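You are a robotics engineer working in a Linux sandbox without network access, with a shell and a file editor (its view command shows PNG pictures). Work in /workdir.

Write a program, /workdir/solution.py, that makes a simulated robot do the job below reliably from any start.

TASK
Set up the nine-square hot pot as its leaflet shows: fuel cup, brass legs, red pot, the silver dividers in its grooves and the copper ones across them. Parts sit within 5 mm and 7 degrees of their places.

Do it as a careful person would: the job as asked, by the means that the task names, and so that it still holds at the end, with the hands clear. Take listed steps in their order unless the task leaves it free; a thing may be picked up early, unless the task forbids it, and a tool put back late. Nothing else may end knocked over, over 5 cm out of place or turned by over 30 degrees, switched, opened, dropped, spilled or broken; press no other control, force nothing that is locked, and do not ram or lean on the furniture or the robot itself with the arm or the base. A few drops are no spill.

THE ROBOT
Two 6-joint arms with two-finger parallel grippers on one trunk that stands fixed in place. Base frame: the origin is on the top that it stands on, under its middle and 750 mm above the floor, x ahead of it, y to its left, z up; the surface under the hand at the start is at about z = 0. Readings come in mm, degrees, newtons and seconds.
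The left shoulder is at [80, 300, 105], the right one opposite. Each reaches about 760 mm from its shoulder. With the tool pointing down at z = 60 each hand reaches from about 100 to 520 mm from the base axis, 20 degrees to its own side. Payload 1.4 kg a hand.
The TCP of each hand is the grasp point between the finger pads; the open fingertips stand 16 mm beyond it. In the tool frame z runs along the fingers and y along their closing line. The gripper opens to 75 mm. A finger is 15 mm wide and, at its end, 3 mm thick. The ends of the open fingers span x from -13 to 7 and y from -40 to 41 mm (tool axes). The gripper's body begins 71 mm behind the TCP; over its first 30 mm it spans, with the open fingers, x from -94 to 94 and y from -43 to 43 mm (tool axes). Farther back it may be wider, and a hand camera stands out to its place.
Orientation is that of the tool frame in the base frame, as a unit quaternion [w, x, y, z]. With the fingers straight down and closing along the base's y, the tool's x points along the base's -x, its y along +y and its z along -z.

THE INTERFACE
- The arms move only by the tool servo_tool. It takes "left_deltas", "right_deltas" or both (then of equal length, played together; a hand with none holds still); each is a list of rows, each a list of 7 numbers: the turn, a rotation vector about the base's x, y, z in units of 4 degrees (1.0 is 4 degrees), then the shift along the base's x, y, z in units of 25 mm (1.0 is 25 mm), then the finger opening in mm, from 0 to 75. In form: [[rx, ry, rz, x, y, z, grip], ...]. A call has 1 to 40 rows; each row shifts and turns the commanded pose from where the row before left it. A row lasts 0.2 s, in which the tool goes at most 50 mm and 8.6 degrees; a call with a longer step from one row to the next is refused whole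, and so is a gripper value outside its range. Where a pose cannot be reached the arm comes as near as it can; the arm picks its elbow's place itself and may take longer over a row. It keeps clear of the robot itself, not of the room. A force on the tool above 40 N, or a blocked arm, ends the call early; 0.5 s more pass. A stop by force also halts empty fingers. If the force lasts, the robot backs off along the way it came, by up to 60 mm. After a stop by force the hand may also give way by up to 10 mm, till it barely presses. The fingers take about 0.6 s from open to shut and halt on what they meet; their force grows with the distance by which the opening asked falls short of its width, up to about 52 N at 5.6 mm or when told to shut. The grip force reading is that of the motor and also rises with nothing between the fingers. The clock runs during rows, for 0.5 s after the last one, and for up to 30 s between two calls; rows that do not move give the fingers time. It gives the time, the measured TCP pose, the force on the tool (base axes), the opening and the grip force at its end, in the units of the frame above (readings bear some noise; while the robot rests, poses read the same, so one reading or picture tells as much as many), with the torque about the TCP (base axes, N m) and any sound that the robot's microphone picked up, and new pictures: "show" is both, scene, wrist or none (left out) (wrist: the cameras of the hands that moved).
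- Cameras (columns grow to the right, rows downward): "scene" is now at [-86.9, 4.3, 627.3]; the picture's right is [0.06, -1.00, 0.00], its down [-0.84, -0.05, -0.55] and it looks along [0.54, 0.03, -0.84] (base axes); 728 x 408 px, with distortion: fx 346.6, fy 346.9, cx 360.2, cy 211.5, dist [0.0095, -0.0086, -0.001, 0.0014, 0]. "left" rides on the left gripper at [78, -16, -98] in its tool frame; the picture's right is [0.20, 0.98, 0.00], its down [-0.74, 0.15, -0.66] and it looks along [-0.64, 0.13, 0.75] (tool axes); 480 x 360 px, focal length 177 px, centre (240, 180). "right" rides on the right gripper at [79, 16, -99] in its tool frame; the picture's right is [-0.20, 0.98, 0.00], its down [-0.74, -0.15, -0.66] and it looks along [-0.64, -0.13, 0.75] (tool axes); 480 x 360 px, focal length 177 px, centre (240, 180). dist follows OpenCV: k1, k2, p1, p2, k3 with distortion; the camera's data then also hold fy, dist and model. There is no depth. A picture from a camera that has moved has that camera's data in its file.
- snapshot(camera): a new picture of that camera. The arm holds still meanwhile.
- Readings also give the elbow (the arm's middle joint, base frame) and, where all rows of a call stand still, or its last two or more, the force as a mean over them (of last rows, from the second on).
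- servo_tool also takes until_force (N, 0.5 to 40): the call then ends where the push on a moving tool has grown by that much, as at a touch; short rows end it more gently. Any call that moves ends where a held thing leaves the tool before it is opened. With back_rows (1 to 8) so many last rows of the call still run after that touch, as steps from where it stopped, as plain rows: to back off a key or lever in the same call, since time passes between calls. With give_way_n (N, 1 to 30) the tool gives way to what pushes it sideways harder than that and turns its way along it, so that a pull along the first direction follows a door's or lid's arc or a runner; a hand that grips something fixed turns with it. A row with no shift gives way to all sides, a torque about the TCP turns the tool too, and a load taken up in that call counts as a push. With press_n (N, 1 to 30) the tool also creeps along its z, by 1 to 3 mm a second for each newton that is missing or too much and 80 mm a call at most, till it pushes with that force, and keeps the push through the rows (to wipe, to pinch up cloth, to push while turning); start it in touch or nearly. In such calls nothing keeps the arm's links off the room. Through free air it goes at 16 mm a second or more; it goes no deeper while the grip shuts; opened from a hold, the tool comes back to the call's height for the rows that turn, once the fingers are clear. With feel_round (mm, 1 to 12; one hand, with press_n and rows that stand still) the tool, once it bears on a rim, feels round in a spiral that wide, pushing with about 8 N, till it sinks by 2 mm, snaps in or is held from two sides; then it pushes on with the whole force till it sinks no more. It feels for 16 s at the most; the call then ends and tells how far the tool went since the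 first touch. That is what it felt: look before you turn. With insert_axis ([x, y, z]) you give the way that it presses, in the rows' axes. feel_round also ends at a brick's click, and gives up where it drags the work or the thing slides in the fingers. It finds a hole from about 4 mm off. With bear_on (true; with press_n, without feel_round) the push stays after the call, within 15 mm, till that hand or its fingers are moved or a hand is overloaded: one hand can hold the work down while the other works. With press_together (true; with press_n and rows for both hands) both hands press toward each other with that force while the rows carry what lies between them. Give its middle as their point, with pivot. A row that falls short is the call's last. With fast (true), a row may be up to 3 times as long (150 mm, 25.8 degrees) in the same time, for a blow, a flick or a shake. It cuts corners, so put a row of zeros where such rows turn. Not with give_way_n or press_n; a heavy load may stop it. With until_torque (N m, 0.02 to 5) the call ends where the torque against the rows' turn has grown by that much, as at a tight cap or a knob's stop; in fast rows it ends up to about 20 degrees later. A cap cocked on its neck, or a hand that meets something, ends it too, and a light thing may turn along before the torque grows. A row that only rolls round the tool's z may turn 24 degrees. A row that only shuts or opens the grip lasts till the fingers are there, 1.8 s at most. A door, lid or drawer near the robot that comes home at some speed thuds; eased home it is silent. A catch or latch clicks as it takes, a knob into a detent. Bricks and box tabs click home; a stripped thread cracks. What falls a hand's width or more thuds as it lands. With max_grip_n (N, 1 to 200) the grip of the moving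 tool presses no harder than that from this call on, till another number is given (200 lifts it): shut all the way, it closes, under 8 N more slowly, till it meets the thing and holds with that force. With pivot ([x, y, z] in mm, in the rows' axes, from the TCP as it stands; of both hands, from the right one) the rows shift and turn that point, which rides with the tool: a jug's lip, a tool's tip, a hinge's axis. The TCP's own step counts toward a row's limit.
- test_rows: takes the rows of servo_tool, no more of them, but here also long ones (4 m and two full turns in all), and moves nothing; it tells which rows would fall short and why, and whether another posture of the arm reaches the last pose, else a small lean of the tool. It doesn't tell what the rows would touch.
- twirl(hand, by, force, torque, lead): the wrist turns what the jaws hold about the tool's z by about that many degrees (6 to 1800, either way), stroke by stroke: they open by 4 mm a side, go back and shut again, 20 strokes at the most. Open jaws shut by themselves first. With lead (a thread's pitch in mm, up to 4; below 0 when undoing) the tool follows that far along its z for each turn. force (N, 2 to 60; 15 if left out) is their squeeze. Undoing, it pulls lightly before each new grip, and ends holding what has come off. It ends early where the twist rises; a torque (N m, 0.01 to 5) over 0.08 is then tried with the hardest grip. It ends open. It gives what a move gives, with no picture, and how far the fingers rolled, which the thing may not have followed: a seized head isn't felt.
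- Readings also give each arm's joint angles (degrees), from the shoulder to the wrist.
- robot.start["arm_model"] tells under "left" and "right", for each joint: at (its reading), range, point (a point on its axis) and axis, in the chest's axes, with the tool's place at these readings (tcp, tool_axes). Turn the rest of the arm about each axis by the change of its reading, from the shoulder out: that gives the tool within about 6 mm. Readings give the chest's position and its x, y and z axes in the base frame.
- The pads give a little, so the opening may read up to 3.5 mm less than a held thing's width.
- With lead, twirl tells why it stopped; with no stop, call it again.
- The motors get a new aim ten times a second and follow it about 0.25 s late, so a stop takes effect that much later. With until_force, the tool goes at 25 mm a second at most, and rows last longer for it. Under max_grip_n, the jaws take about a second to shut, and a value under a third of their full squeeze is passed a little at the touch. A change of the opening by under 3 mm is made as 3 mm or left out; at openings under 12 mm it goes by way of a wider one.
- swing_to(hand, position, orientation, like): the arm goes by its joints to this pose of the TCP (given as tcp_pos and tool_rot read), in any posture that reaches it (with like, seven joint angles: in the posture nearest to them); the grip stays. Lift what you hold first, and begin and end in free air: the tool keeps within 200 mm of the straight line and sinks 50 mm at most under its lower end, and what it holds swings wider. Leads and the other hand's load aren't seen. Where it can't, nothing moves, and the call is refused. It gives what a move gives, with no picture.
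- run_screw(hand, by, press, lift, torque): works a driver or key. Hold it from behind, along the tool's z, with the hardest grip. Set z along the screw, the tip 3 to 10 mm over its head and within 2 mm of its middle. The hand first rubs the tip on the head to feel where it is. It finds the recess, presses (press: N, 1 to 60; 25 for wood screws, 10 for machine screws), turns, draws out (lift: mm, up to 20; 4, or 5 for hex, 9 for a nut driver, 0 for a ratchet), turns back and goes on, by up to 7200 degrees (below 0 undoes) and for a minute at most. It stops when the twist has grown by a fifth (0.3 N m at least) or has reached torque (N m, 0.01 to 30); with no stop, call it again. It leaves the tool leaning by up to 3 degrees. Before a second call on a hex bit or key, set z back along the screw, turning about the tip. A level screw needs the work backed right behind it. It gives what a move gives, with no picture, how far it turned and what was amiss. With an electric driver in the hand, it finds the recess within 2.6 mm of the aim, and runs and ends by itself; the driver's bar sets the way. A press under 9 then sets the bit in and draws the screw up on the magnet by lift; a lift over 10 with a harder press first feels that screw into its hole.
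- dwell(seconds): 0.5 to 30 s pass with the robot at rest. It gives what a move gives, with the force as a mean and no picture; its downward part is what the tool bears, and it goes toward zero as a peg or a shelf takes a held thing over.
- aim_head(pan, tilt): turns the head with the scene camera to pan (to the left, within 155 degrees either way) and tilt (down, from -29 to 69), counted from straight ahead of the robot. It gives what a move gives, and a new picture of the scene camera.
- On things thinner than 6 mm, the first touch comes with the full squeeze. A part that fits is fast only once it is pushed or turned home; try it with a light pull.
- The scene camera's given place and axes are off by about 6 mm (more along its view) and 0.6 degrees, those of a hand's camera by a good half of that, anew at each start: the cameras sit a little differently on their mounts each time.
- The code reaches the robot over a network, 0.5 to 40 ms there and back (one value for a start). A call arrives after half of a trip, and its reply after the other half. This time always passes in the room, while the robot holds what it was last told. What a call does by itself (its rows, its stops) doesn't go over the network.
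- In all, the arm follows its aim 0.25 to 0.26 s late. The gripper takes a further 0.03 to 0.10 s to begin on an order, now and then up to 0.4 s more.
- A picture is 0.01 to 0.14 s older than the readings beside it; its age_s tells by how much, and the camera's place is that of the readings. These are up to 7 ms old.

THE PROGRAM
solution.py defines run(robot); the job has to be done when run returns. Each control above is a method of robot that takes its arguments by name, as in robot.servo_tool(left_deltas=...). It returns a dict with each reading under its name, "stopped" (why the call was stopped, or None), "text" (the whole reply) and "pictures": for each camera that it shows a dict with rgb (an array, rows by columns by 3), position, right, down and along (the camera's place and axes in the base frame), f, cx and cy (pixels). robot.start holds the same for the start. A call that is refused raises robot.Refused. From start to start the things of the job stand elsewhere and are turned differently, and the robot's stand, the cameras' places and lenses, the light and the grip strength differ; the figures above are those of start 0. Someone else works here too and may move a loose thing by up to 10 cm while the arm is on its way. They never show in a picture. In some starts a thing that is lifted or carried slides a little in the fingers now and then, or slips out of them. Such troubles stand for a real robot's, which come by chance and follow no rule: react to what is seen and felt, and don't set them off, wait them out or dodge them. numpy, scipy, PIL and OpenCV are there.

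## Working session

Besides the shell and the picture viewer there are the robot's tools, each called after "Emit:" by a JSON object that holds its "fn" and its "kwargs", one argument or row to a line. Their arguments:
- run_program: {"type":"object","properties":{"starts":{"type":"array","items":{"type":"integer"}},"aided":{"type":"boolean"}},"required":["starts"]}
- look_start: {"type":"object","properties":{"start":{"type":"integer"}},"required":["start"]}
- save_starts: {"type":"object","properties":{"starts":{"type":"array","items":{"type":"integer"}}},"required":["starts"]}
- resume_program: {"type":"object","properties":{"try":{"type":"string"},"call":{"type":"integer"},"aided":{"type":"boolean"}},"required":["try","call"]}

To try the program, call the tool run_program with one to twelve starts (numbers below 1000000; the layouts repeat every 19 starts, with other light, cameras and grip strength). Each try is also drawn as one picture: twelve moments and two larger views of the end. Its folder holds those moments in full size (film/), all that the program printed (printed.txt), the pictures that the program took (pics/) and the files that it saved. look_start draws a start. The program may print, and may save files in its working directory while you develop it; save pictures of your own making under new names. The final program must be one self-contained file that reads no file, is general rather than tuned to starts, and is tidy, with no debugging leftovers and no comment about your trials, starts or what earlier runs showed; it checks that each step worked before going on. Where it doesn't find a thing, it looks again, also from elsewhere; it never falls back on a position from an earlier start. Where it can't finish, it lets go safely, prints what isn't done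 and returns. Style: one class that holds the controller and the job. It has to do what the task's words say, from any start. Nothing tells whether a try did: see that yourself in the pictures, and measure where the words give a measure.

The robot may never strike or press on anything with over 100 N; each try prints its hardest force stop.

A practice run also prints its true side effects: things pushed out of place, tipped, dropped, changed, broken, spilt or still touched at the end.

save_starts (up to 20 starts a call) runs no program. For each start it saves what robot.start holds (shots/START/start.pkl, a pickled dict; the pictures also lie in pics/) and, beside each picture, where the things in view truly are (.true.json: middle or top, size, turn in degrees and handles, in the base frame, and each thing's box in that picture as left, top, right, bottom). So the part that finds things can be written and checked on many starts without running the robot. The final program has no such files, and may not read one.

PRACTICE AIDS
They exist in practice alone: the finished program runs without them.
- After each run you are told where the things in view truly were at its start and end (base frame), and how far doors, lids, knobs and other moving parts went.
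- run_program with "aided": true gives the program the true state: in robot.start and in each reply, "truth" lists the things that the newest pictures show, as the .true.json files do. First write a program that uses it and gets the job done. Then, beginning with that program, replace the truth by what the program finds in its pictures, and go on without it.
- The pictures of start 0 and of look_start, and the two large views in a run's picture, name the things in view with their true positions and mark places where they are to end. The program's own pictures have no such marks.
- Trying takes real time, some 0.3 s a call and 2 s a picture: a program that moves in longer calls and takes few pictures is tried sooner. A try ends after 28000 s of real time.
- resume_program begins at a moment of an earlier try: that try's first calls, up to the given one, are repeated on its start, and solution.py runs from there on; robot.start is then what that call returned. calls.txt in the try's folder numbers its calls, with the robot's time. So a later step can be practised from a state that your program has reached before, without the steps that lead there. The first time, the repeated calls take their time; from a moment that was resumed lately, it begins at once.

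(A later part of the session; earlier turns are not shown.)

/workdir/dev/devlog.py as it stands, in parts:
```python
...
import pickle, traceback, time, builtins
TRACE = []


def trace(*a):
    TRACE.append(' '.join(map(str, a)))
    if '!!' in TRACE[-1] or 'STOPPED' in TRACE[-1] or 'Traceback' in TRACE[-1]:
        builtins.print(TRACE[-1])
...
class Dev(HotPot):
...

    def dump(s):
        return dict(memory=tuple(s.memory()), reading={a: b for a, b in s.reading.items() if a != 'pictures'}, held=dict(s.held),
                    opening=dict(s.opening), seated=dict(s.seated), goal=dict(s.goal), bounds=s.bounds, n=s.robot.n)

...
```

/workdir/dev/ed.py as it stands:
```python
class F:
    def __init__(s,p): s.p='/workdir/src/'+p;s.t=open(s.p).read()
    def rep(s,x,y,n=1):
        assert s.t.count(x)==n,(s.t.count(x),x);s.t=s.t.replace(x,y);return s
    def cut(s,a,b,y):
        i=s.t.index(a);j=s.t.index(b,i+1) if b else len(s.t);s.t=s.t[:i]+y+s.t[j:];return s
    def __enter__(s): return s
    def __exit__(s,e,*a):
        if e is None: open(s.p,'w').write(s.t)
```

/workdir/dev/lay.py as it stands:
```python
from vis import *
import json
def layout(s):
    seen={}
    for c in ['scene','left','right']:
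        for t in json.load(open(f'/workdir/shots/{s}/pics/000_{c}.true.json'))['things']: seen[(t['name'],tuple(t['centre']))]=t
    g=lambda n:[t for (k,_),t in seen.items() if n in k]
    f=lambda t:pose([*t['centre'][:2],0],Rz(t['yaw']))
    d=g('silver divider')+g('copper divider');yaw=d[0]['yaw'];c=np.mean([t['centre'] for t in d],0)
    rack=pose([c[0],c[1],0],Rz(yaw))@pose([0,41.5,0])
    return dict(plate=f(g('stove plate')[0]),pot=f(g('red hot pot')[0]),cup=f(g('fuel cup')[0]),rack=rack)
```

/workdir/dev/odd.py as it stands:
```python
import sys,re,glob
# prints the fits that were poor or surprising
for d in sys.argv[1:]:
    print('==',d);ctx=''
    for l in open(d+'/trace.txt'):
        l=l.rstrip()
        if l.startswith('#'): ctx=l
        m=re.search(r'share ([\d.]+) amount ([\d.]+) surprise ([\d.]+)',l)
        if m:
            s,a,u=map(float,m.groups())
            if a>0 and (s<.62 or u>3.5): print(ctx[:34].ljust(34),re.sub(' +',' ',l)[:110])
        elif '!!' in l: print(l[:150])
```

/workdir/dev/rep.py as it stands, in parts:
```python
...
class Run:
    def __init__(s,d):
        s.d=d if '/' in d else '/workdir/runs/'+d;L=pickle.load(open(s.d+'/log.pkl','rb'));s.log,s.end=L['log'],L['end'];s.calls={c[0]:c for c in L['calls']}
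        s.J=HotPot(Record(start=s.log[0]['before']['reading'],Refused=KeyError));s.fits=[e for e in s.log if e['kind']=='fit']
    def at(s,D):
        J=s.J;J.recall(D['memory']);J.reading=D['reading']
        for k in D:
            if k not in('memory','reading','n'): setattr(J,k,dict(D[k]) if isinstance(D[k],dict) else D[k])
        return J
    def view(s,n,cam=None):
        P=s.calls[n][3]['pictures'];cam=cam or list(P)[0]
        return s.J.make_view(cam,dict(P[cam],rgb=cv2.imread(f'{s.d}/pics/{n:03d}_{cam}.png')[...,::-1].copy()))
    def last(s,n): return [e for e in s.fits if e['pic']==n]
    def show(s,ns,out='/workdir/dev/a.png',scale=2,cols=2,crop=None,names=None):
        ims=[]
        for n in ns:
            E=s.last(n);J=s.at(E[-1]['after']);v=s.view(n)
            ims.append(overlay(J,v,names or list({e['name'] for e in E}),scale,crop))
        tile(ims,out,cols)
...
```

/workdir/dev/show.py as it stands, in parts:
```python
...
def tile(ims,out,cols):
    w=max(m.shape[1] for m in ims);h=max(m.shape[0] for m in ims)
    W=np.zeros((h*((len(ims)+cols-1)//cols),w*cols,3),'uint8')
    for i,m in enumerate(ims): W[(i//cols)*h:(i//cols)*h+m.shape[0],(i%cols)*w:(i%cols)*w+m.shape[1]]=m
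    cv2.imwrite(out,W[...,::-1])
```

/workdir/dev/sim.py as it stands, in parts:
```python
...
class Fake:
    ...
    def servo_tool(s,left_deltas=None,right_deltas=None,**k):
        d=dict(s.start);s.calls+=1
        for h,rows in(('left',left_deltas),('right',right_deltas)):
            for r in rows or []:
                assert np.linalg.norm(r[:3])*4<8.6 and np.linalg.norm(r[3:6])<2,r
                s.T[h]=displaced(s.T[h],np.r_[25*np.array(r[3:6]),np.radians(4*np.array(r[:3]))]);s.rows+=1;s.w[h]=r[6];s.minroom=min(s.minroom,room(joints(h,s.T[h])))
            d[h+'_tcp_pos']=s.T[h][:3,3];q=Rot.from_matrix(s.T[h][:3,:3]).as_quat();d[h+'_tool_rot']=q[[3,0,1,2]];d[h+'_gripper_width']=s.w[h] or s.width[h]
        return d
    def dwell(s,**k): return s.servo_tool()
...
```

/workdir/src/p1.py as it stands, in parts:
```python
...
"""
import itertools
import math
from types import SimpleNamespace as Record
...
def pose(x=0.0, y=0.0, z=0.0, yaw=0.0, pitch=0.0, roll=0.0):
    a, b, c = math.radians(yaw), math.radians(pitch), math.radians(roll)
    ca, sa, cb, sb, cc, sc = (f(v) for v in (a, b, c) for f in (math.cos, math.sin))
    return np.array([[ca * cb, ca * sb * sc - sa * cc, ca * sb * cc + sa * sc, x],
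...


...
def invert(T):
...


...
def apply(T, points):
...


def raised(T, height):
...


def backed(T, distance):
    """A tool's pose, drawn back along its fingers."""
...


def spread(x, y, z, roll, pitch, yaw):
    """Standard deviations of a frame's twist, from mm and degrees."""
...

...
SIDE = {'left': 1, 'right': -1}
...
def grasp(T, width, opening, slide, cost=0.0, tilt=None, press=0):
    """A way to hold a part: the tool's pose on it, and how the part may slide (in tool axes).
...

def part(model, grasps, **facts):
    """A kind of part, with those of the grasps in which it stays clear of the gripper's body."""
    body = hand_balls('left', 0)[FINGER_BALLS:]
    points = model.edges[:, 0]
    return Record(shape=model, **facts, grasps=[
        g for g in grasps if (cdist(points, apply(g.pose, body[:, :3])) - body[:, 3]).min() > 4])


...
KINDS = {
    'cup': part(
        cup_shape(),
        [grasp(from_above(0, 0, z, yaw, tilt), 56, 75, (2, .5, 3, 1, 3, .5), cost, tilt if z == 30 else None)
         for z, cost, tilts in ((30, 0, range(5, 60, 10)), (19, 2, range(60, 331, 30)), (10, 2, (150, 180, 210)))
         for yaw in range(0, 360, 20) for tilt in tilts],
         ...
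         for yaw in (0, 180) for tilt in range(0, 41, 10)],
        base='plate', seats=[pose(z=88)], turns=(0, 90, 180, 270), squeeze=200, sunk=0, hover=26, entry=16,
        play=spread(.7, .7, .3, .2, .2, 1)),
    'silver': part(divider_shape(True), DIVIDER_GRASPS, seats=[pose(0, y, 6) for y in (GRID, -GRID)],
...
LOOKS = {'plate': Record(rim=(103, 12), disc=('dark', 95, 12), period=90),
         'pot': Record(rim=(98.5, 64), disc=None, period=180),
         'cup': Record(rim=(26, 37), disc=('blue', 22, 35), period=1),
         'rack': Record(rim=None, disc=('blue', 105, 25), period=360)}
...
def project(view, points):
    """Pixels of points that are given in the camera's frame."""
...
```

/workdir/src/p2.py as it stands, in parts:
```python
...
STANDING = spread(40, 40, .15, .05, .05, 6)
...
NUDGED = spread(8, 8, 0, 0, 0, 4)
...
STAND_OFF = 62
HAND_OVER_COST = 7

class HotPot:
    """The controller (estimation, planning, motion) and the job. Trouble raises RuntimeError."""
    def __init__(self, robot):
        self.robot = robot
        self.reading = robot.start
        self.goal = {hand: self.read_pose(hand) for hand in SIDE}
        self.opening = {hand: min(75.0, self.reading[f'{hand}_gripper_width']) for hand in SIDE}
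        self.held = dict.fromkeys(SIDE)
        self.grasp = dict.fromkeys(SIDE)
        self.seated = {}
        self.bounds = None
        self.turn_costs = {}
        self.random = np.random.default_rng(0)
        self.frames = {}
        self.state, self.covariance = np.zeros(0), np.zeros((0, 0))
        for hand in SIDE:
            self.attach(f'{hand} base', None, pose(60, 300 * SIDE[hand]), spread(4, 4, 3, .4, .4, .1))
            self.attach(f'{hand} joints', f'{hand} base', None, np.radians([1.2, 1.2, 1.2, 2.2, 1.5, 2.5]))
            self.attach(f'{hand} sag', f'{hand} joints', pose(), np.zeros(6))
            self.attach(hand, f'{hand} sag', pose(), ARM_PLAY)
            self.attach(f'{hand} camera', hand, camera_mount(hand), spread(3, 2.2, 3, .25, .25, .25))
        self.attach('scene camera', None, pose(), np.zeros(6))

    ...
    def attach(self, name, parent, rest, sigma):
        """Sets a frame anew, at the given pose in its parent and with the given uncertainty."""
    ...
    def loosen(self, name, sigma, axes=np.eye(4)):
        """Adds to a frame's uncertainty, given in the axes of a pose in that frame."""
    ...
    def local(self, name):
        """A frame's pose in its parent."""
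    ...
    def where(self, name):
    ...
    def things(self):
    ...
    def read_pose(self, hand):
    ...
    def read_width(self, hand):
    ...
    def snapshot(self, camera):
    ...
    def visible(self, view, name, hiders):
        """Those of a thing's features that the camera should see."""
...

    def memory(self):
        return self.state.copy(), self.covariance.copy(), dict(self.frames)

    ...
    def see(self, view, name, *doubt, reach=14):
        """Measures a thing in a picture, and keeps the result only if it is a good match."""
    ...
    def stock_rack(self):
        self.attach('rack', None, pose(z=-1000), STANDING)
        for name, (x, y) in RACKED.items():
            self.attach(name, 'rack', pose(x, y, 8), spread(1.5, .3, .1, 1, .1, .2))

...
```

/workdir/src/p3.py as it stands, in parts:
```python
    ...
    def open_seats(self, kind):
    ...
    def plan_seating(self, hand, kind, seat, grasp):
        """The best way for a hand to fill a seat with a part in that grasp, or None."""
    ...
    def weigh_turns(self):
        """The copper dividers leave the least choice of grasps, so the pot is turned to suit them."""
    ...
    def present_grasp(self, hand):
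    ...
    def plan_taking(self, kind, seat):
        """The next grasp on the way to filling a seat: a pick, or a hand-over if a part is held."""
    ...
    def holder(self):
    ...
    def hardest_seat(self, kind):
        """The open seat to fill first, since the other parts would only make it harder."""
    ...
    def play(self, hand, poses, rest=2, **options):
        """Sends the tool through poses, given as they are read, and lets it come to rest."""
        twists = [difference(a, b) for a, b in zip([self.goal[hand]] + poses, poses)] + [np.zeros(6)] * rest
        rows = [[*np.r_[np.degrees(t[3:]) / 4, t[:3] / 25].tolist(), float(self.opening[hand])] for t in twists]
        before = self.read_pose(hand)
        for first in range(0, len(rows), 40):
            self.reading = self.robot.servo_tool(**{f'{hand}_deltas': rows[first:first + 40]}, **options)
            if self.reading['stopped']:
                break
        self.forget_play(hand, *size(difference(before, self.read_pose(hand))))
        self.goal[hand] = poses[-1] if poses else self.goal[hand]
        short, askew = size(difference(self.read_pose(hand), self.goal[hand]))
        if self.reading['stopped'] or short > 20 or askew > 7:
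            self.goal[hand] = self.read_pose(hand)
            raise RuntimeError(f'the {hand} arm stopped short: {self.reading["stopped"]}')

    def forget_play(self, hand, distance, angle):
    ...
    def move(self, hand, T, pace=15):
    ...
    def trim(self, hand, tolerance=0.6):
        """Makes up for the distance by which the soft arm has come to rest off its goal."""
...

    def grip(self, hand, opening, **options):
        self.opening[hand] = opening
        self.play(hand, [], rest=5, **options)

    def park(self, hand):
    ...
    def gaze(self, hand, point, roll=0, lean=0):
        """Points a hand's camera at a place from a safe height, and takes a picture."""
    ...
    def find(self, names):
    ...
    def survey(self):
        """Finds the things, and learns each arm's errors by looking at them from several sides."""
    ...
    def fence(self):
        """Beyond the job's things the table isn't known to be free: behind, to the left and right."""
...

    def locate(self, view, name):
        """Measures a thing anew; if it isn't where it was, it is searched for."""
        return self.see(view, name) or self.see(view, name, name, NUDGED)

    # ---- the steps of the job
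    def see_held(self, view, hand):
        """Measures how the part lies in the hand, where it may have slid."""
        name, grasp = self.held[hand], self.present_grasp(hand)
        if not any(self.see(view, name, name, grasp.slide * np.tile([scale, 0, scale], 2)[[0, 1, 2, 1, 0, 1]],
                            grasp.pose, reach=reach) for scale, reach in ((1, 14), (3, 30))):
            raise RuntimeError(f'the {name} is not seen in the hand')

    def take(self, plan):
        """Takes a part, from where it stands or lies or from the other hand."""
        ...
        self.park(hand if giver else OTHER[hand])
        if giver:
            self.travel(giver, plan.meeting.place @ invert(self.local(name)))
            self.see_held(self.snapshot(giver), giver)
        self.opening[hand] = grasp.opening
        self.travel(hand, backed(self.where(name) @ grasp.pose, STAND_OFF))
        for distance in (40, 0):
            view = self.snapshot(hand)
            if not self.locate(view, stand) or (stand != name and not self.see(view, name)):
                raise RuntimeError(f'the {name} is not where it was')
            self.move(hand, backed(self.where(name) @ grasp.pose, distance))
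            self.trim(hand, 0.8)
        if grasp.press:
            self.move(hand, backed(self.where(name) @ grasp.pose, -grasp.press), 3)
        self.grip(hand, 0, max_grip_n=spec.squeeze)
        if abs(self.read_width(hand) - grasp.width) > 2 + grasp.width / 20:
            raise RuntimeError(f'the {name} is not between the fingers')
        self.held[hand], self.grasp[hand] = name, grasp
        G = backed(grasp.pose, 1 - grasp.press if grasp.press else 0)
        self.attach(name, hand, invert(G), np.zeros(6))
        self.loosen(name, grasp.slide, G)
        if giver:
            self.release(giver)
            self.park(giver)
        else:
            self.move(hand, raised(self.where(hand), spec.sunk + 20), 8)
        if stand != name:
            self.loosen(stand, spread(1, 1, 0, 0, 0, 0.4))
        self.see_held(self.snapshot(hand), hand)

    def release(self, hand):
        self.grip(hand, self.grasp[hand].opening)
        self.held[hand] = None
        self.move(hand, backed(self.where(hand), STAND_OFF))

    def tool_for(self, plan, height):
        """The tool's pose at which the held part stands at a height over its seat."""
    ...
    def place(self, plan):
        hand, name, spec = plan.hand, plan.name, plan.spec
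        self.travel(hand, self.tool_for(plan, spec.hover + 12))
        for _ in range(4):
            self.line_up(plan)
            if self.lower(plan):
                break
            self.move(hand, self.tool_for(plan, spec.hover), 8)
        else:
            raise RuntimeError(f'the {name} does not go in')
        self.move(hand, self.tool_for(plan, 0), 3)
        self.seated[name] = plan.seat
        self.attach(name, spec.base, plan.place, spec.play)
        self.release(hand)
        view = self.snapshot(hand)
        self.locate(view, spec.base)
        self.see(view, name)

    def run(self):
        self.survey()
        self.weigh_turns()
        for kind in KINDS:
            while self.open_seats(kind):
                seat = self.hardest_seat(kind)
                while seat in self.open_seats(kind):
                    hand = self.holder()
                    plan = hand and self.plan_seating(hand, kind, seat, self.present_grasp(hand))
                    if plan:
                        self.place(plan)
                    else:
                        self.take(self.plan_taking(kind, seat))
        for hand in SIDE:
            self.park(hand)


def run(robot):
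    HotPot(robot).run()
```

View /workdir/dev/a.png

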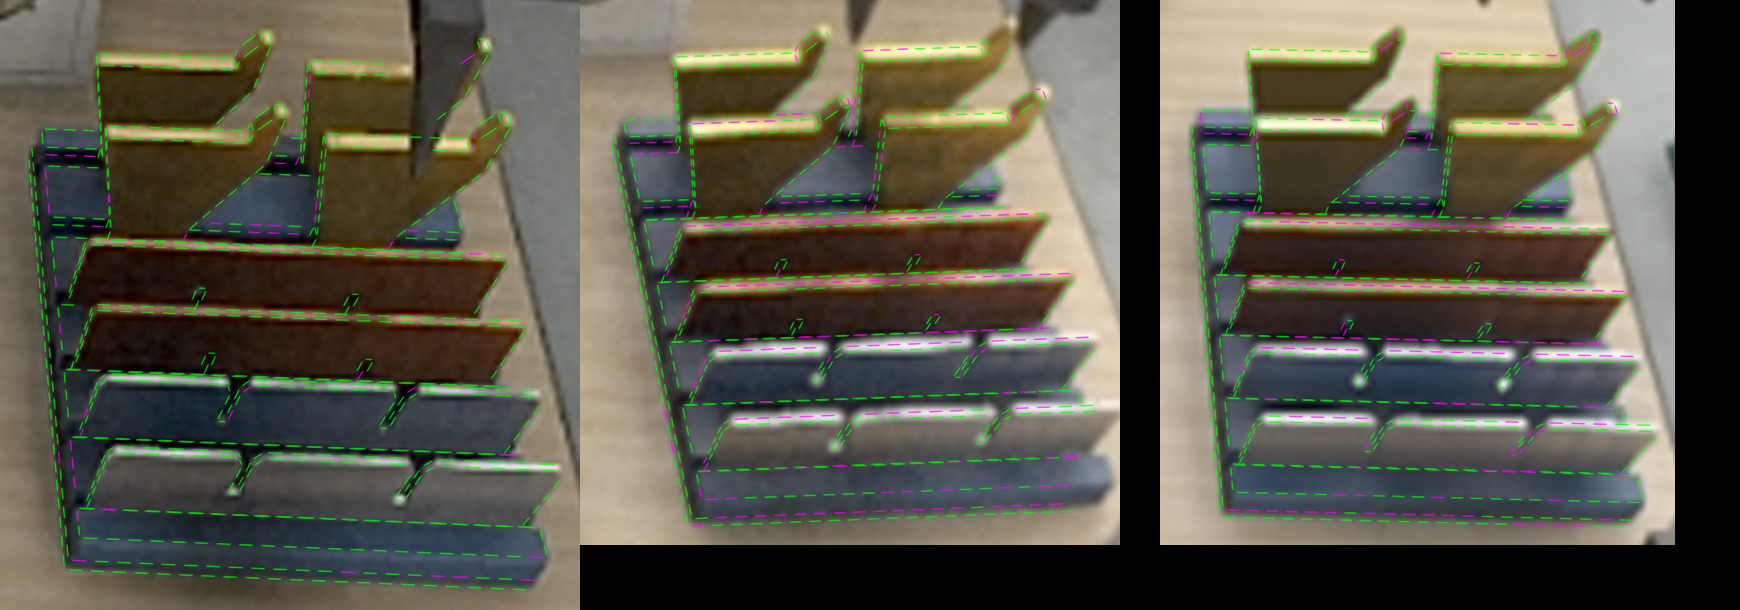

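```bash
cd /workdir; ls runs/008_start1/pics/*.png | xargs -n1 basename | tr '\n' ' '; python - <<'EOF'
import sys;sys.path.insert(0,'dev')
from rep import *
R=Run('008_start1')
print([(n,list(c[3]['pictures'])) for n,c in R.calls.items() if c[3]['pictures']])
EOF
du -sh runs/008_start0; ls runs/008_start0/pics/*.png | wc -l
```

```text
000_left.png 000_right.png 000_scene.png 006_left.png 008_left.png 012_right.png 014_right.png 015_scene.png 016_scene.png 019_right.png 021_right.png 024_right.png 026_right.png 030_left.png 033_left.png 036_left.png 039_left.png 042_left.png 047_left.png 055_left.png 057_left.png 063_left.png 074_left.png 077_left.png 082_left.png 088_left.png 091_left.png 096_left.png 101_left.png 110_left.png 114_right.png 116_right.png 122_right.png 126_right.png 128_left.png 133_left.png 140_left.png [(5, ['left']), (7, ['left']), (10, ['right']), (12, ['right']), (13, ['scene']), (14, ['scene']), (16, ['right']), (18, ['right']), (20, ['right']), (22, ['right']), (25, ['left']), (27, ['left']), (29, ['left']), (31, ['left']), (33, ['left']), (38, ['left']), (44, ['left']), (46, ['left']), (51, ['left']), (60, ['left']), (62, ['left']), (67, ['left']), (72, ['left']), (74, ['left']), (79, ['left']), (83, ['left']), (91, ['left']), (94, ['right']), (96, ['right']), (101, ['right']), (104, ['right']), (106, ['left']), (110, ['left']), (116, ['left'])]
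91M	runs/008_start0
89
```

```bash
cd /workdir; python - <<'EOF'
t=open('dev/rep.py').read()
t=t.replace("        s.J=HotPot(","        import glob;F=sorted(glob.glob(s.d+'/pics/*.png'),key=lambda f:int(f.split('/')[-1].split('_')[0]));N=[n for n,c in s.calls.items() if c[3]['pictures']];s.file=dict(zip(N[::-1],F[::-1]))\n        s.J=HotPot(")
t=t.replace("f'{s.d}/pics/{n:03d}_{cam}.png'","s.file[n]")
open('dev/rep.py','w').write(t)
EOF
cd dev; python -c "
from rep import *
Run('008_start1').show([104,106,110,116],scale=1,cols=2)
im=cv2.imread('a.png');cv2.imwrite('a.png',cv2.resize(im,None,fx=1.3,fy=1.3))"
```

```text
(no output)
```

View /workdir/dev/a.png

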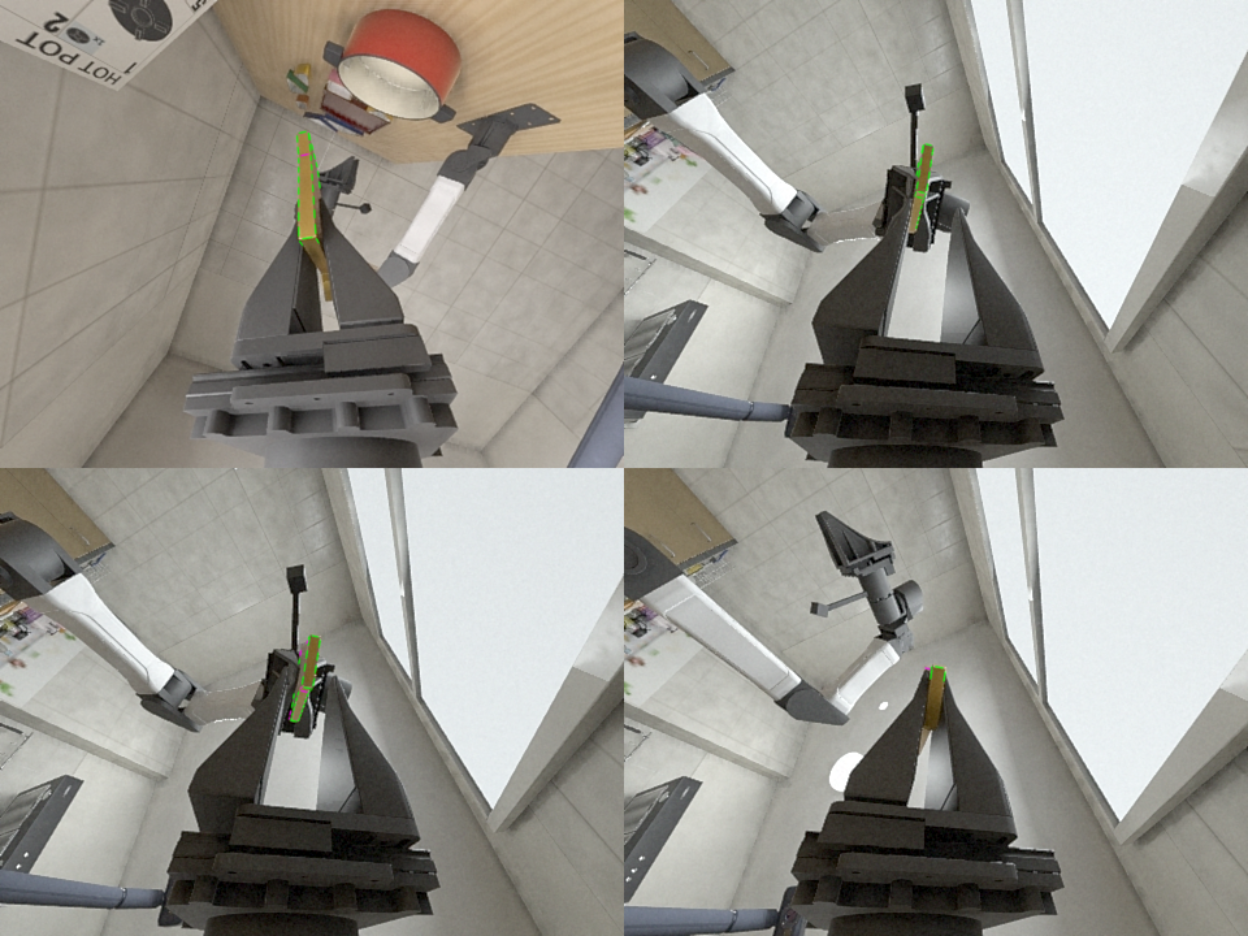

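```bash
cd /workdir/dev; cat > d4.py <<'EOF'
from rep import *
for d in sys.argv[1:]:
    R=Run(d);print(d)
    for e in R.log:
        if e['kind']=='lower' and e['a'][0]['name']=='pot': n0=e['before']['n'];a=e['a'][0];D=e['before']
    J=R.at(D);h=a['hand'];goal=J.where('plate')@a['place'];G=invert(J.local('pot'))
    tr={t['name']:t for t in R.last(n0)[-1]['truth']['things']} if isinstance(R.last(n0)[-1]['truth'],dict) else {t['name']:t for t in R.last(n0)[-1]['truth']}
    print(' hand',h,'tool-goal',(J.where(h)[:3,3]-goal[:3,3]),'est pot-plate',J.where('pot')[:3,3]+J.where('pot')[:3,2]*32-goal[:3,3],'up',J.where('pot')[:3,2]*57,'true',np.array(tr['red hot pot']['centre'])-tr['cast iron stove plate']['centre']-[0,0,74],'tilt',tr['red hot pot']['tilt'])
    n=n0+1
    while not R.calls[n][3]['pictures']:
        r=R.calls[n][3];J.reading=r;print('  ',n,J.where('pot')[:3,3]-goal[:3,3],J.where('pot')[:2,2]*57,r.get(h+'_mean force'),r[h+'_moment'],r[h+'_gripper_width']);n+=1
    tr={t['name']:t for t in R.calls[n][3]['truth']};print('  end',np.array(tr['red hot pot']['centre'])-tr['cast iron stove plate']['centre'])
EOF
python d4.py 008_start0 007_start7 007_start14
```

```text
008_start0
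 hand left tool-goal [40.9 89.9 71. ] est pot-plate [ 0.3  0.3 57.8] up [-0.4 -0.1 57. ] true [ 0. -1. 57.] tilt 1
   203 [ 0.3  0.5 20.4] [-0.2 -0.2] [0.97, -0.84, -3.93] [0.6, -0.22, 0.01] 3.9
   204 [ 0.3 -0.  20.1] [-0.2 -0.2] [0.39, 0.24, -4.16] [0.57, -0.19, 0.02] 3.9
   205 [-0.1 -0.8 12.3] [-0.1 -0.2] [1.76, -0.67, -4.15] [0.54, -0.22, 0.02] 3.9
   206 [0.1 0.1 3.6] [-0.1 -0.2] [1.66, -1.17, -4.01] [0.54, -0.24, 0.01] 3.9
   207 [ 0.2 -1.6 -0.4] [-0.2  0.4] [3.12, -1.5, 4.64] [0.52, 0.18, 0.0] 3.9
   208 [ 0.4 -2.1  1.1] [-0.2  0.5] [-1.64, 0.86, -7.46] [0.46, -0.25, -0.03] 3.9
   209 [ -0.3 -10.1   6.1] [0.2 2.8] [0.47, -0.26, -2.56] [0.06, 0.01, 0.01] 27.8
   210 [-15.1 -11.2  71.9] [-0.2  5.9] [0.12, -0.05, -1.63] [0.0, -0.06, 0.01] 27.8
  end [ -1.  -3. 106.]
007_start7
 hand right tool-goal [ 48.3 -84.7  71.8] est pot-plate [ 0.2  0.9 59.1] up [-0.1 -0.2 57. ] true [ 0.  2. 59.] tilt 0
   179 [ 0.3  0.5 21.2] [ 0.1 -0.2] [2.46, 0.9, -3.83] [-0.54, -0.31, 0.01] 3.9
   180 [ 0.3  0.5 13.6] [ 0.1 -0.2] [2.16, 0.87, -4.45] [-0.52, -0.31, -0.02] 3.9
   181 [0.3 0.5 4.6] [ 0.1 -0.2] [2.79, 0.96, -4.35] [-0.54, -0.28, -0.01] 3.9
   182 [ 0.   1.3 -0.8] [ 0.  -0.5] [1.85, 0.19, 2.26] [-0.47, 0.11, 0.03] 3.7
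   183 [1.1 1.7 0.9] [-0.3 -0.5] [-2.33, -0.69, -6.98] [-0.46, -0.28, 0.0] 3.7
   184 [-0.5  9.6  7. ] [-0.  -2.8] [0.51, 0.23, -1.37] [-0.06, 0.01, -0.01] 27.7
   185 [ 2.2 21.4 64.3] [-0.7 -5.9] [-2.32, -0.65, -1.97] [0.0, -0.04, -0.01] 27.7
  end [  0.   3. 106.]
007_start14
 hand left tool-goal [-91.7  39.5  69.9] est pot-plate [-0.5 -0.6 57.9] up [ 0.1  0.1 57. ] true [-2. -1. 58.] tilt 0
   192 [ 0.1  0.2 19.2] [ 0.1 -0.1] [0.26, -2.16, -3.92] [0.27, 0.51, 0.04] 3.8
   193 [ 0.1 -0.3 12.2] [0. 0.] [0.8, -2.2, -3.97] [0.23, 0.57, 0.03] 3.8
   194 [ 0.1 -0.6  3.7] [0. 0.] [0.43, -1.68, -3.9] [0.23, 0.59, 0.04] 3.8
   195 [-0.1  0.2 -1. ] [0.1 0.2] [-0.54, -0.97, 6.47] [0.4, 0.45, 0.02] 3.8
   196 [ 0.4 -0.5 -0.3] [0.1 0.3] [-1.17, 2.04, -7.08] [0.22, 0.52, 0.04] 3.8
   197 [  9.6 -10.9   8.9] [-2.4  2. ] [-0.81, 1.03, -1.35] [0.02, 0.05, 0.0] 28.0
   198 [ 20.7 -24.9  67.8] [-5.1  4.8] [-0.99, 0.99, -1.48] [-0.02, -0.02, 0.03] 28.0
  end [  1.  -2. 106.]
```

```bash
cd /workdir; python - <<'EOF'
import pickle,sys
sys.path.insert(0,'dev')
for r in ('004_start17','005_start17','003_start0'):
    try: L=pickle.load(open(f'runs/{r}/log.pkl','rb'))
    except Exception as e: print(r,e);continue
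    seen=set()
    def walk(x):
        if isinstance(x,dict):
            if 'text' in x:
                for l in x['text'].splitlines():
                    if not any(l.startswith(p) for p in ('t:','left','right','chest','head')): seen.add(l[:260])
            else:
                for v in x.values(): walk(v)
        elif isinstance(x,(list,tuple)):
            for v in x: walk(v)
    walk(L);print(r,*list(seen)[:6],sep='\n  ')
EOF
grep -h -i -E "short|reach" runs/00[345]*/printed.txt | head -5
```

```text
004_start17
005_start17
003_start0
  taken
```

```bash
cd /workdir; cat > /tmp/e.py <<'EOF'
import sys;sys.path.insert(0,'/workdir/dev')
from ed import F
with F('p2.py') as f:
    f.rep("HAND_OVER_COST = 7","HAND_OVER_COST = 12\nLOAD_SAG = spread(3, 3, 3, 1.5, 1.5, .5)\nLITTLE_SEEN = 12\nNOWHERE = pose(z=-1000)")
    f.rep("        self.opening = {","        self.command = dict(self.goal)\n        self.opening = {")
    f.rep("        self.seated = {}\n","        self.seated = {}\n        self.lost = {}\n")
    f.rep("self.attach('rack', None, pose(z=-1000), STANDING)","self.attach('rack', None, NOWHERE, STANDING)")
    f.rep('''    def memory(self):''','''    def in_sight(self, view, name):
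        """Whether enough of a thing should show in a picture to measure it."""
        T = invert(self.where(f'{view.camera} camera')) @ self.where(name)
        ends = project(view, apply(T, self.visible(view, name, self.things())[0]))
        return np.minimum(np.linalg.norm(ends[:, 0] - ends[:, 1], axis=1) / 8, 1).sum() > LITTLE_SEEN

    def memory(self):''')
with F('p3.py') as f:
    f.rep('''        self.goal[hand] = poses[-1] if poses else self.goal[hand]
''','''        self.goal[hand] = poses[-1] if poses else self.goal[hand]
        self.command[hand] = functools.reduce(displaced, twists, self.command[hand])
''')
    f.rep('''            self.goal[hand] = self.read_pose(hand)
            raise RuntimeError(f'the {hand} arm stopped short: {self.reading["stopped"]}')
''','''            self.goal[hand] = self.command[hand] = self.read_pose(hand)
            raise RuntimeError(f'the {hand} arm stopped short: {self.reading["stopped"]}')
        if self.held[hand] and not self.holding(hand):
            raise RuntimeError(f'the {self.held[hand]} has slipped out')

    def holding(self, hand):
        return self.read_width(hand) > 0.5 * self.grasp[hand].width
''')
    f.rep('''    def grip(self''','''    def unload(self, hand):
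        """Lets the seat take a part's weight, so that the arm doesn't spring when the fingers open."""
        T = self.where(hand)
        self.attach(f'{hand} sag', f'{hand} joints', pose(), np.zeros(6))
        self.goal[hand] = self.command[hand]
        self.move(hand, T, 4)

    def grip(self''')
    f.rep('''        return self.see(view, name) or self.see(view, name, name, NUDGED)
''','''        return not self.in_sight(view, name) or self.see(view, name) or self.see(view, name, name, NUDGED)

    def lose(self, name):
        """Notes that a thing is no longer where it was."""
        self.lost[name] = self.where(name)[:3, 3]
        self.seated.pop(name, None)
        self.attach(name, None, NOWHERE, STANDING)

    def review(self):
        """With the arms out of the way, checks where the things are, and finds those that have moved."""
        for hand in SIDE:
            self.park(hand)
        view = self.snapshot('scene')
        moved = [name for name in LOOKS if self.frames[name].parent is None and not self.locate(view, name)]
        if moved:
            self.find(moved)
            self.fence()
        for name in list(self.lost):
            self.hunt(name)
        self.backdrop = view
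''')
    f.rep('''        """Measures a thing anew; if it isn't where it was, it is searched for."""''','''        """Measures a thing anew, as far as it is in sight; tells if it is about where it was."""''')
    f.rep('''        if not any(self.see(view, name, name, grasp.slide * np.tile([scale, 0, scale], 2)[[0, 1, 2, 1, 0, 1]],
                            grasp.pose, reach=reach) for scale, reach in ((1, 14), (3, 30))):
''','''        if self.in_sight(view, name) and not any(
                self.see(view, name, name, grasp.slide * [scale, 0, scale, 0, scale, 0], grasp.pose, reach=reach)
                for scale, reach in ((1, 14), (3, 30))):
''')
    f.rep("(stand != name and not self.see(view, name)):","not self.locate(view, name):")
    f.rep('''        if abs(self.read_width(hand) - grasp.width) > 2 + grasp.width / 20:
''','''        if abs(self.read_width(hand) - grasp.width) > 2 + grasp.width / 20:
            self.grip(hand, grasp.opening)
            self.move(hand, backed(self.where(hand), STAND_OFF))
''')
    f.rep('''        self.loosen(name, grasp.slide, G)
''','''        self.loosen(name, grasp.slide, G)
        self.loosen(f'{hand} sag', LOAD_SAG * spec.heavy)
''')
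    f.rep('''            self.move(hand, raised(self.where(hand), spec.sunk + 20), 8)
''','''            self.move(hand, raised(self.where(hand), spec.sunk + 20), 8)
            self.trim(hand, 3)
''')
    f.rep('''        self.grip(hand, self.grasp[hand].opening)
        self.held[hand] = None
''','''        self.held[hand] = None
        self.grip(hand, self.grasp[hand].opening)
''')
    f.rep('''        self.move(hand, self.tool_for(plan, 0), 3)
''','''        if spec.heavy:
            self.unload(hand)
        else:
            self.move(hand, self.tool_for(plan, 0), 3)
''')
    f.cut("    def run(self):","def run(robot)",'''    def recover(self):
        """After trouble: waits till all is at rest, and notes what has been lost from the hands."""
        self.reading = self.robot.dwell(seconds=3)
        for hand in SIDE:
            if self.held[hand] and not self.holding(hand):
                self.lose(self.held[hand])
                self.held[hand] = None
                self.attach(f'{hand} sag', f'{hand} joints', pose(), np.zeros(6))
                self.goal[hand] = self.command[hand]
        self.review()

    def fill(self, kind):
        """Brings one part of a kind to its seat."""
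        seat = self.hardest_seat(kind)
        while seat in self.open_seats(kind):
            hand = self.holder()
            plan = hand and self.plan_seating(hand, kind, seat, self.present_grasp(hand))
            if plan:
                self.place(plan)
            else:
                self.take(self.plan_taking(kind, seat))

    def run(self):
        self.survey()
        self.weigh_turns()
        troubles = 0
        while True:
            try:
                self.review()
                kinds = [kind for kind in KINDS if self.open_seats(kind)]
                if not kinds:
                    break
                self.fill(kinds[0])
            except RuntimeError:
                troubles += 1
                if troubles > 4 or self.lost:
                    raise
                self.recover()

    def hunt(self, name):
        x, y, _ = self.lost[name]
        for hand in SIDE:
            for dx, roll in ((0, 0), (-90, 40), (70, -40)):
                self.gaze(hand, (x + dx, y, 40), roll)
        raise RuntimeError('lost')


''')
    f.rep("        self.reading = self.robot.dwell(seconds=3)\n        for hand in SIDE:\n            if self.held[hand] and not self.holding(hand):\n                self.lose(self.held[hand])\n                self.held[hand] = None\n                self.attach(f'{hand} sag', f'{hand} joints', pose(), np.zeros(6))\n                self.goal[hand] = self.command[hand]\n        self.review()\n",
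          "        self.reading = self.robot.dwell(seconds=3)\n        for hand in SIDE:\n            if self.held[hand] and not self.holding(hand):\n                self.lose(self.held[hand])\n                self.held[hand] = None\n                self.attach(f'{hand} sag', f'{hand} joints', pose(), np.zeros(6))\n                self.goal[hand] = self.command[hand]\n")
with F('p1.py') as f:
    f.rep("import itertools\n","import functools\nimport itertools\n")
    f.rep("def part(model, grasps, **facts):","def part(model, grasps, heavy=False, **facts):").rep("Record(shape=model, **facts,","Record(shape=model, heavy=heavy, **facts,")
    f.rep("squeeze=200, sunk=0, hover=26, entry=16,\n        play=","squeeze=200, sunk=0, hover=26, entry=16,\n        heavy=True, play=")
t=open('/workdir/dev/devlog.py').read()
t=t.replace("        J.run()\n","        J.run()\n        EXTRA(J)\n")
t=t.replace("    def dump(s):","""    def snapshot(s, camera):
        v = super().snapshot(camera)
        s.log.append(dict(kind='snap', pic=v.n, camera=camera, before=s.dump(), truth=v.truth))
        return v

    def dump(s):""")
t=t.replace("seated=dict(s.seated),","seated=dict(s.seated), lost=dict(s.lost), grasp=dict(s.grasp), command=dict(s.command), turn_costs=dict(s.turn_costs),")
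t=t.replace("TRACE = []","TRACE = []\n\n\ndef EXTRA(J):\n    pass\n")
open('/workdir/dev/devlog.py','w').write(t)
EOF
python /tmp/e.py; cat > dev/mk.py <<'EOF'
import sys
t=''.join(open(f'/workdir/src/p{i}.py').read() for i in (1,2,3))
if 'dev' in sys.argv:
    t+="\nTRACED='survey find take place line_up lower recover review hunt lose release set_down'.split()\n"+open('/workdir/dev/devlog.py').read()
    for a in sys.argv[2:]: t+='\n'+open(a).read()
open('/workdir/solution.py','w').write(t)
compile(t,'solution.py','exec');print(len(t.splitlines()),'lines')
EOF
cat > /tmp/x.py <<'EOF'
def EXTRA(J):
    R=J.robot
    def go(rows):
        d=R.servo_tool(right_deltas=rows);print(d['right_tcp_pos'],d['stopped'],[l for l in d['text'].splitlines() if not l.startswith(('t:','left','right_','chest','head','right j'))])
    go([[0,0,0,0,0,1.5,20]]*3)
    go([[0,0,0,1,-1,1,20]]*12)
    go([[0,0,0,0,0,0,20]]*3)
    go([[0,0,0,-.4,.4,-.4,20]]*2+[[0,0,0,0,0,0,20]]*3)
EOF
python dev/mk.py dev /tmp/x.py; cd dev; python sim.py 1
```

```text
1520 lines
1 cup:l4Traceback (most recent call last):
  File "/workdir/dev/sim.py", line 52, in <module>
    for n in map(int,sys.argv[1:]): go(n)
                                    ~~^^^
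  File "/workdir/dev/sim.py", line 48, in go
    try: J.run()
         ~~~~~^^
  File "sol", line 1387, in run
  File "sol", line 1375, in fill
  File "/workdir/dev/sim.py", line 44, in take
    print(f' {">" if s.holder() else p.name[:3]+":"}{p.hand[0]}{p.cost:.0f}{desc(p.grasp.pose) if VERB or p.name[:3] in ("sil","cop") else ""}',end='',flush=True);super().take(p)
                                                                                                                                                                   ~~~~~~~~~~~~^^^
  File "sol", line 1298, in take
  File "sol", line 1257, in see_held
  File "sol", line 777, in in_sight
AttributeError: 'NoneType' object has no attribute 'camera'
```

Emit:
{"fn": "run_program", "kwargs": {
  "starts": [1],
  "aided": true
}}

```text
start 1: the program ran to its end; ended at 784 s after 441 calls; force stops 0; side effects: none; picture: runs/009_start1/film.png
truly, at the start (base frame, mm): cast iron stove plate middle [413.0, 10.0, 14.0], turned -7.0 degrees; fuel cup middle [497.0, 165.0, 19.0], turned 90.0 degrees; brass stove leg middle [361.0, -272.0, 54.0], turned -90.0 degrees; brass stove leg middle [362.0, -180.0, 54.0], turned -90.0 degrees; brass stove leg middle [404.0, -272.0, 54.0], turned -90.0 degrees; brass stove leg middle [405.0, -180.0, 54.0], turned -90.0 degrees; red hot pot middle [308.0, 268.0, 32.0], turned 1.0 degrees; silver divider middle [216.0, -225.0, 34.0], turned -90.0 degrees; silver divider middle [251.0, -225.0, 34.0], turned -90.0 degrees; copper divider middle [286.0, -225.0, 34.0], turned -90.0 degrees; copper divider middle [321.0, -225.0, 34.0], turned -90.0 degrees; blue drying rack middle [310.0, -225.0, 11.0], turned -90.0 degrees; end board middle [294.0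, -445.0, 24.0], turned -90.0 degrees; square dish middle [387.0, 478.0, 14.0], turned -84.0 degrees; grooved side board middle [390.0, -495.0, 29.0], turned -90.0 degrees; grooved side board middle [342.0, -495.0, 29.0], turned -90.0 degrees
truly, at the end (base frame, mm): cast iron stove plate middle [413.0, 10.0, 14.0], turned -7.0 degrees; brass stove leg middle [366.0, 71.0, 58.0], turned 128.0 degrees; brass stove leg middle [352.0, -38.0, 58.0], turned -142.0 degrees; red hot pot middle [414.0, 11.0, 120.0], turned -7.0 degrees; silver divider middle [409.0, -23.0, 118.0], turned -7.0 degrees; silver divider middle [417.0, 43.0, 118.0], turned -7.0 degrees; copper divider middle [381.0, 14.0, 118.0], turned -97.0 degrees; copper divider middle [447.0, 7.0, 118.0], turned 83.0 degrees; small triangular dish middle [257.0, 492.0, 14.0], turned -170.0 degrees; end board middle [294.0, -445.0, 24.0], turned -90.0 degrees; grooved side board middle [342.0, -495.0, 29.0], turned -90.0 degrees; end board middle [294.0, -545.0, 24.0], turned -90.0 degrees; square dish middle [387.0, 478.0, 14.0], turned -84.0 degrees; ribbed drain board middle [177.0, -500.0, -1.0], turned -86.0 degrees; green drying rack middle [342.0, -495.0, 1.0], turned -90.0 degrees; grooved side board middle [390.0, -495.0, 29.0], turned -90.0 degrees
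[264.9, -470.5, 218.2] None ['right hand out of reach, approached as far as the arm can: row 2 (row 2: joint 4 at its end (1 is at the shoulder); short by 33.0 mm and 0.0 degrees)']
[266.3, -471.7, 219.3] None ['right hand out of reach, approached as far as the arm can: row 1 (row 1: joint 4 at its end (1 is at the shoulder); short by 42.0 mm and 0.0 degrees)']
[266.3, -471.7, 219.3] None []
[244.8, -451.8, 199.9] None []
cpu 70.440031115 calls 441 t 779.5
```

```bash
cd /workdir; cat > /tmp/e.py <<'EOF'
import sys;sys.path.insert(0,'/workdir/dev')
from ed import F
with F('p3.py') as f:
    f.rep('''            if self.reading['stopped']:
                break
''','''            stop = self.reading['stopped'] or 'out of reach' in self.reading['text'] and 'out of reach'
            if stop:
                break
''')
    f.rep("if self.reading['stopped'] or short > 20 or askew > 7:","if stop or short > 25 or askew > 8:")
    f.rep('''{self.reading["stopped"]}')''','''{stop or "held back"}')''')
t=open('/workdir/dev/sim.py').read()
t=t.replace("    def locate(","    def in_sight(s,*a): return True\n    def locate(")
open('/workdir/dev/sim.py','w').write(t)
EOF
python /tmp/e.py; python dev/mk.py dev; python dev/odd.py runs/009_start1; grep -E "take" runs/009_start1/trace.txt | tr '\n' ' '
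```

```text
1512 lines
== runs/009_start1
#33 t=72 take <cup left> #61 t=121 take <leg 1 left> #92 t=172 take <leg 2 right> #103 t=189 take <leg 2 left> #122 t=232 take <leg 2 right> #155 t=293 take <leg 4 right> #185 t=348 take <leg 3 right> #217 t=396 take <pot left> #252 t=450 take <silver 1 left> #292 t=519 take <silver 2 left> #333 t=587 take <copper 2 right> #344 t=607 take <copper 2 left> #359 t=646 take <copper 2 right> #398 t=715 take <copper 1 right> 
```

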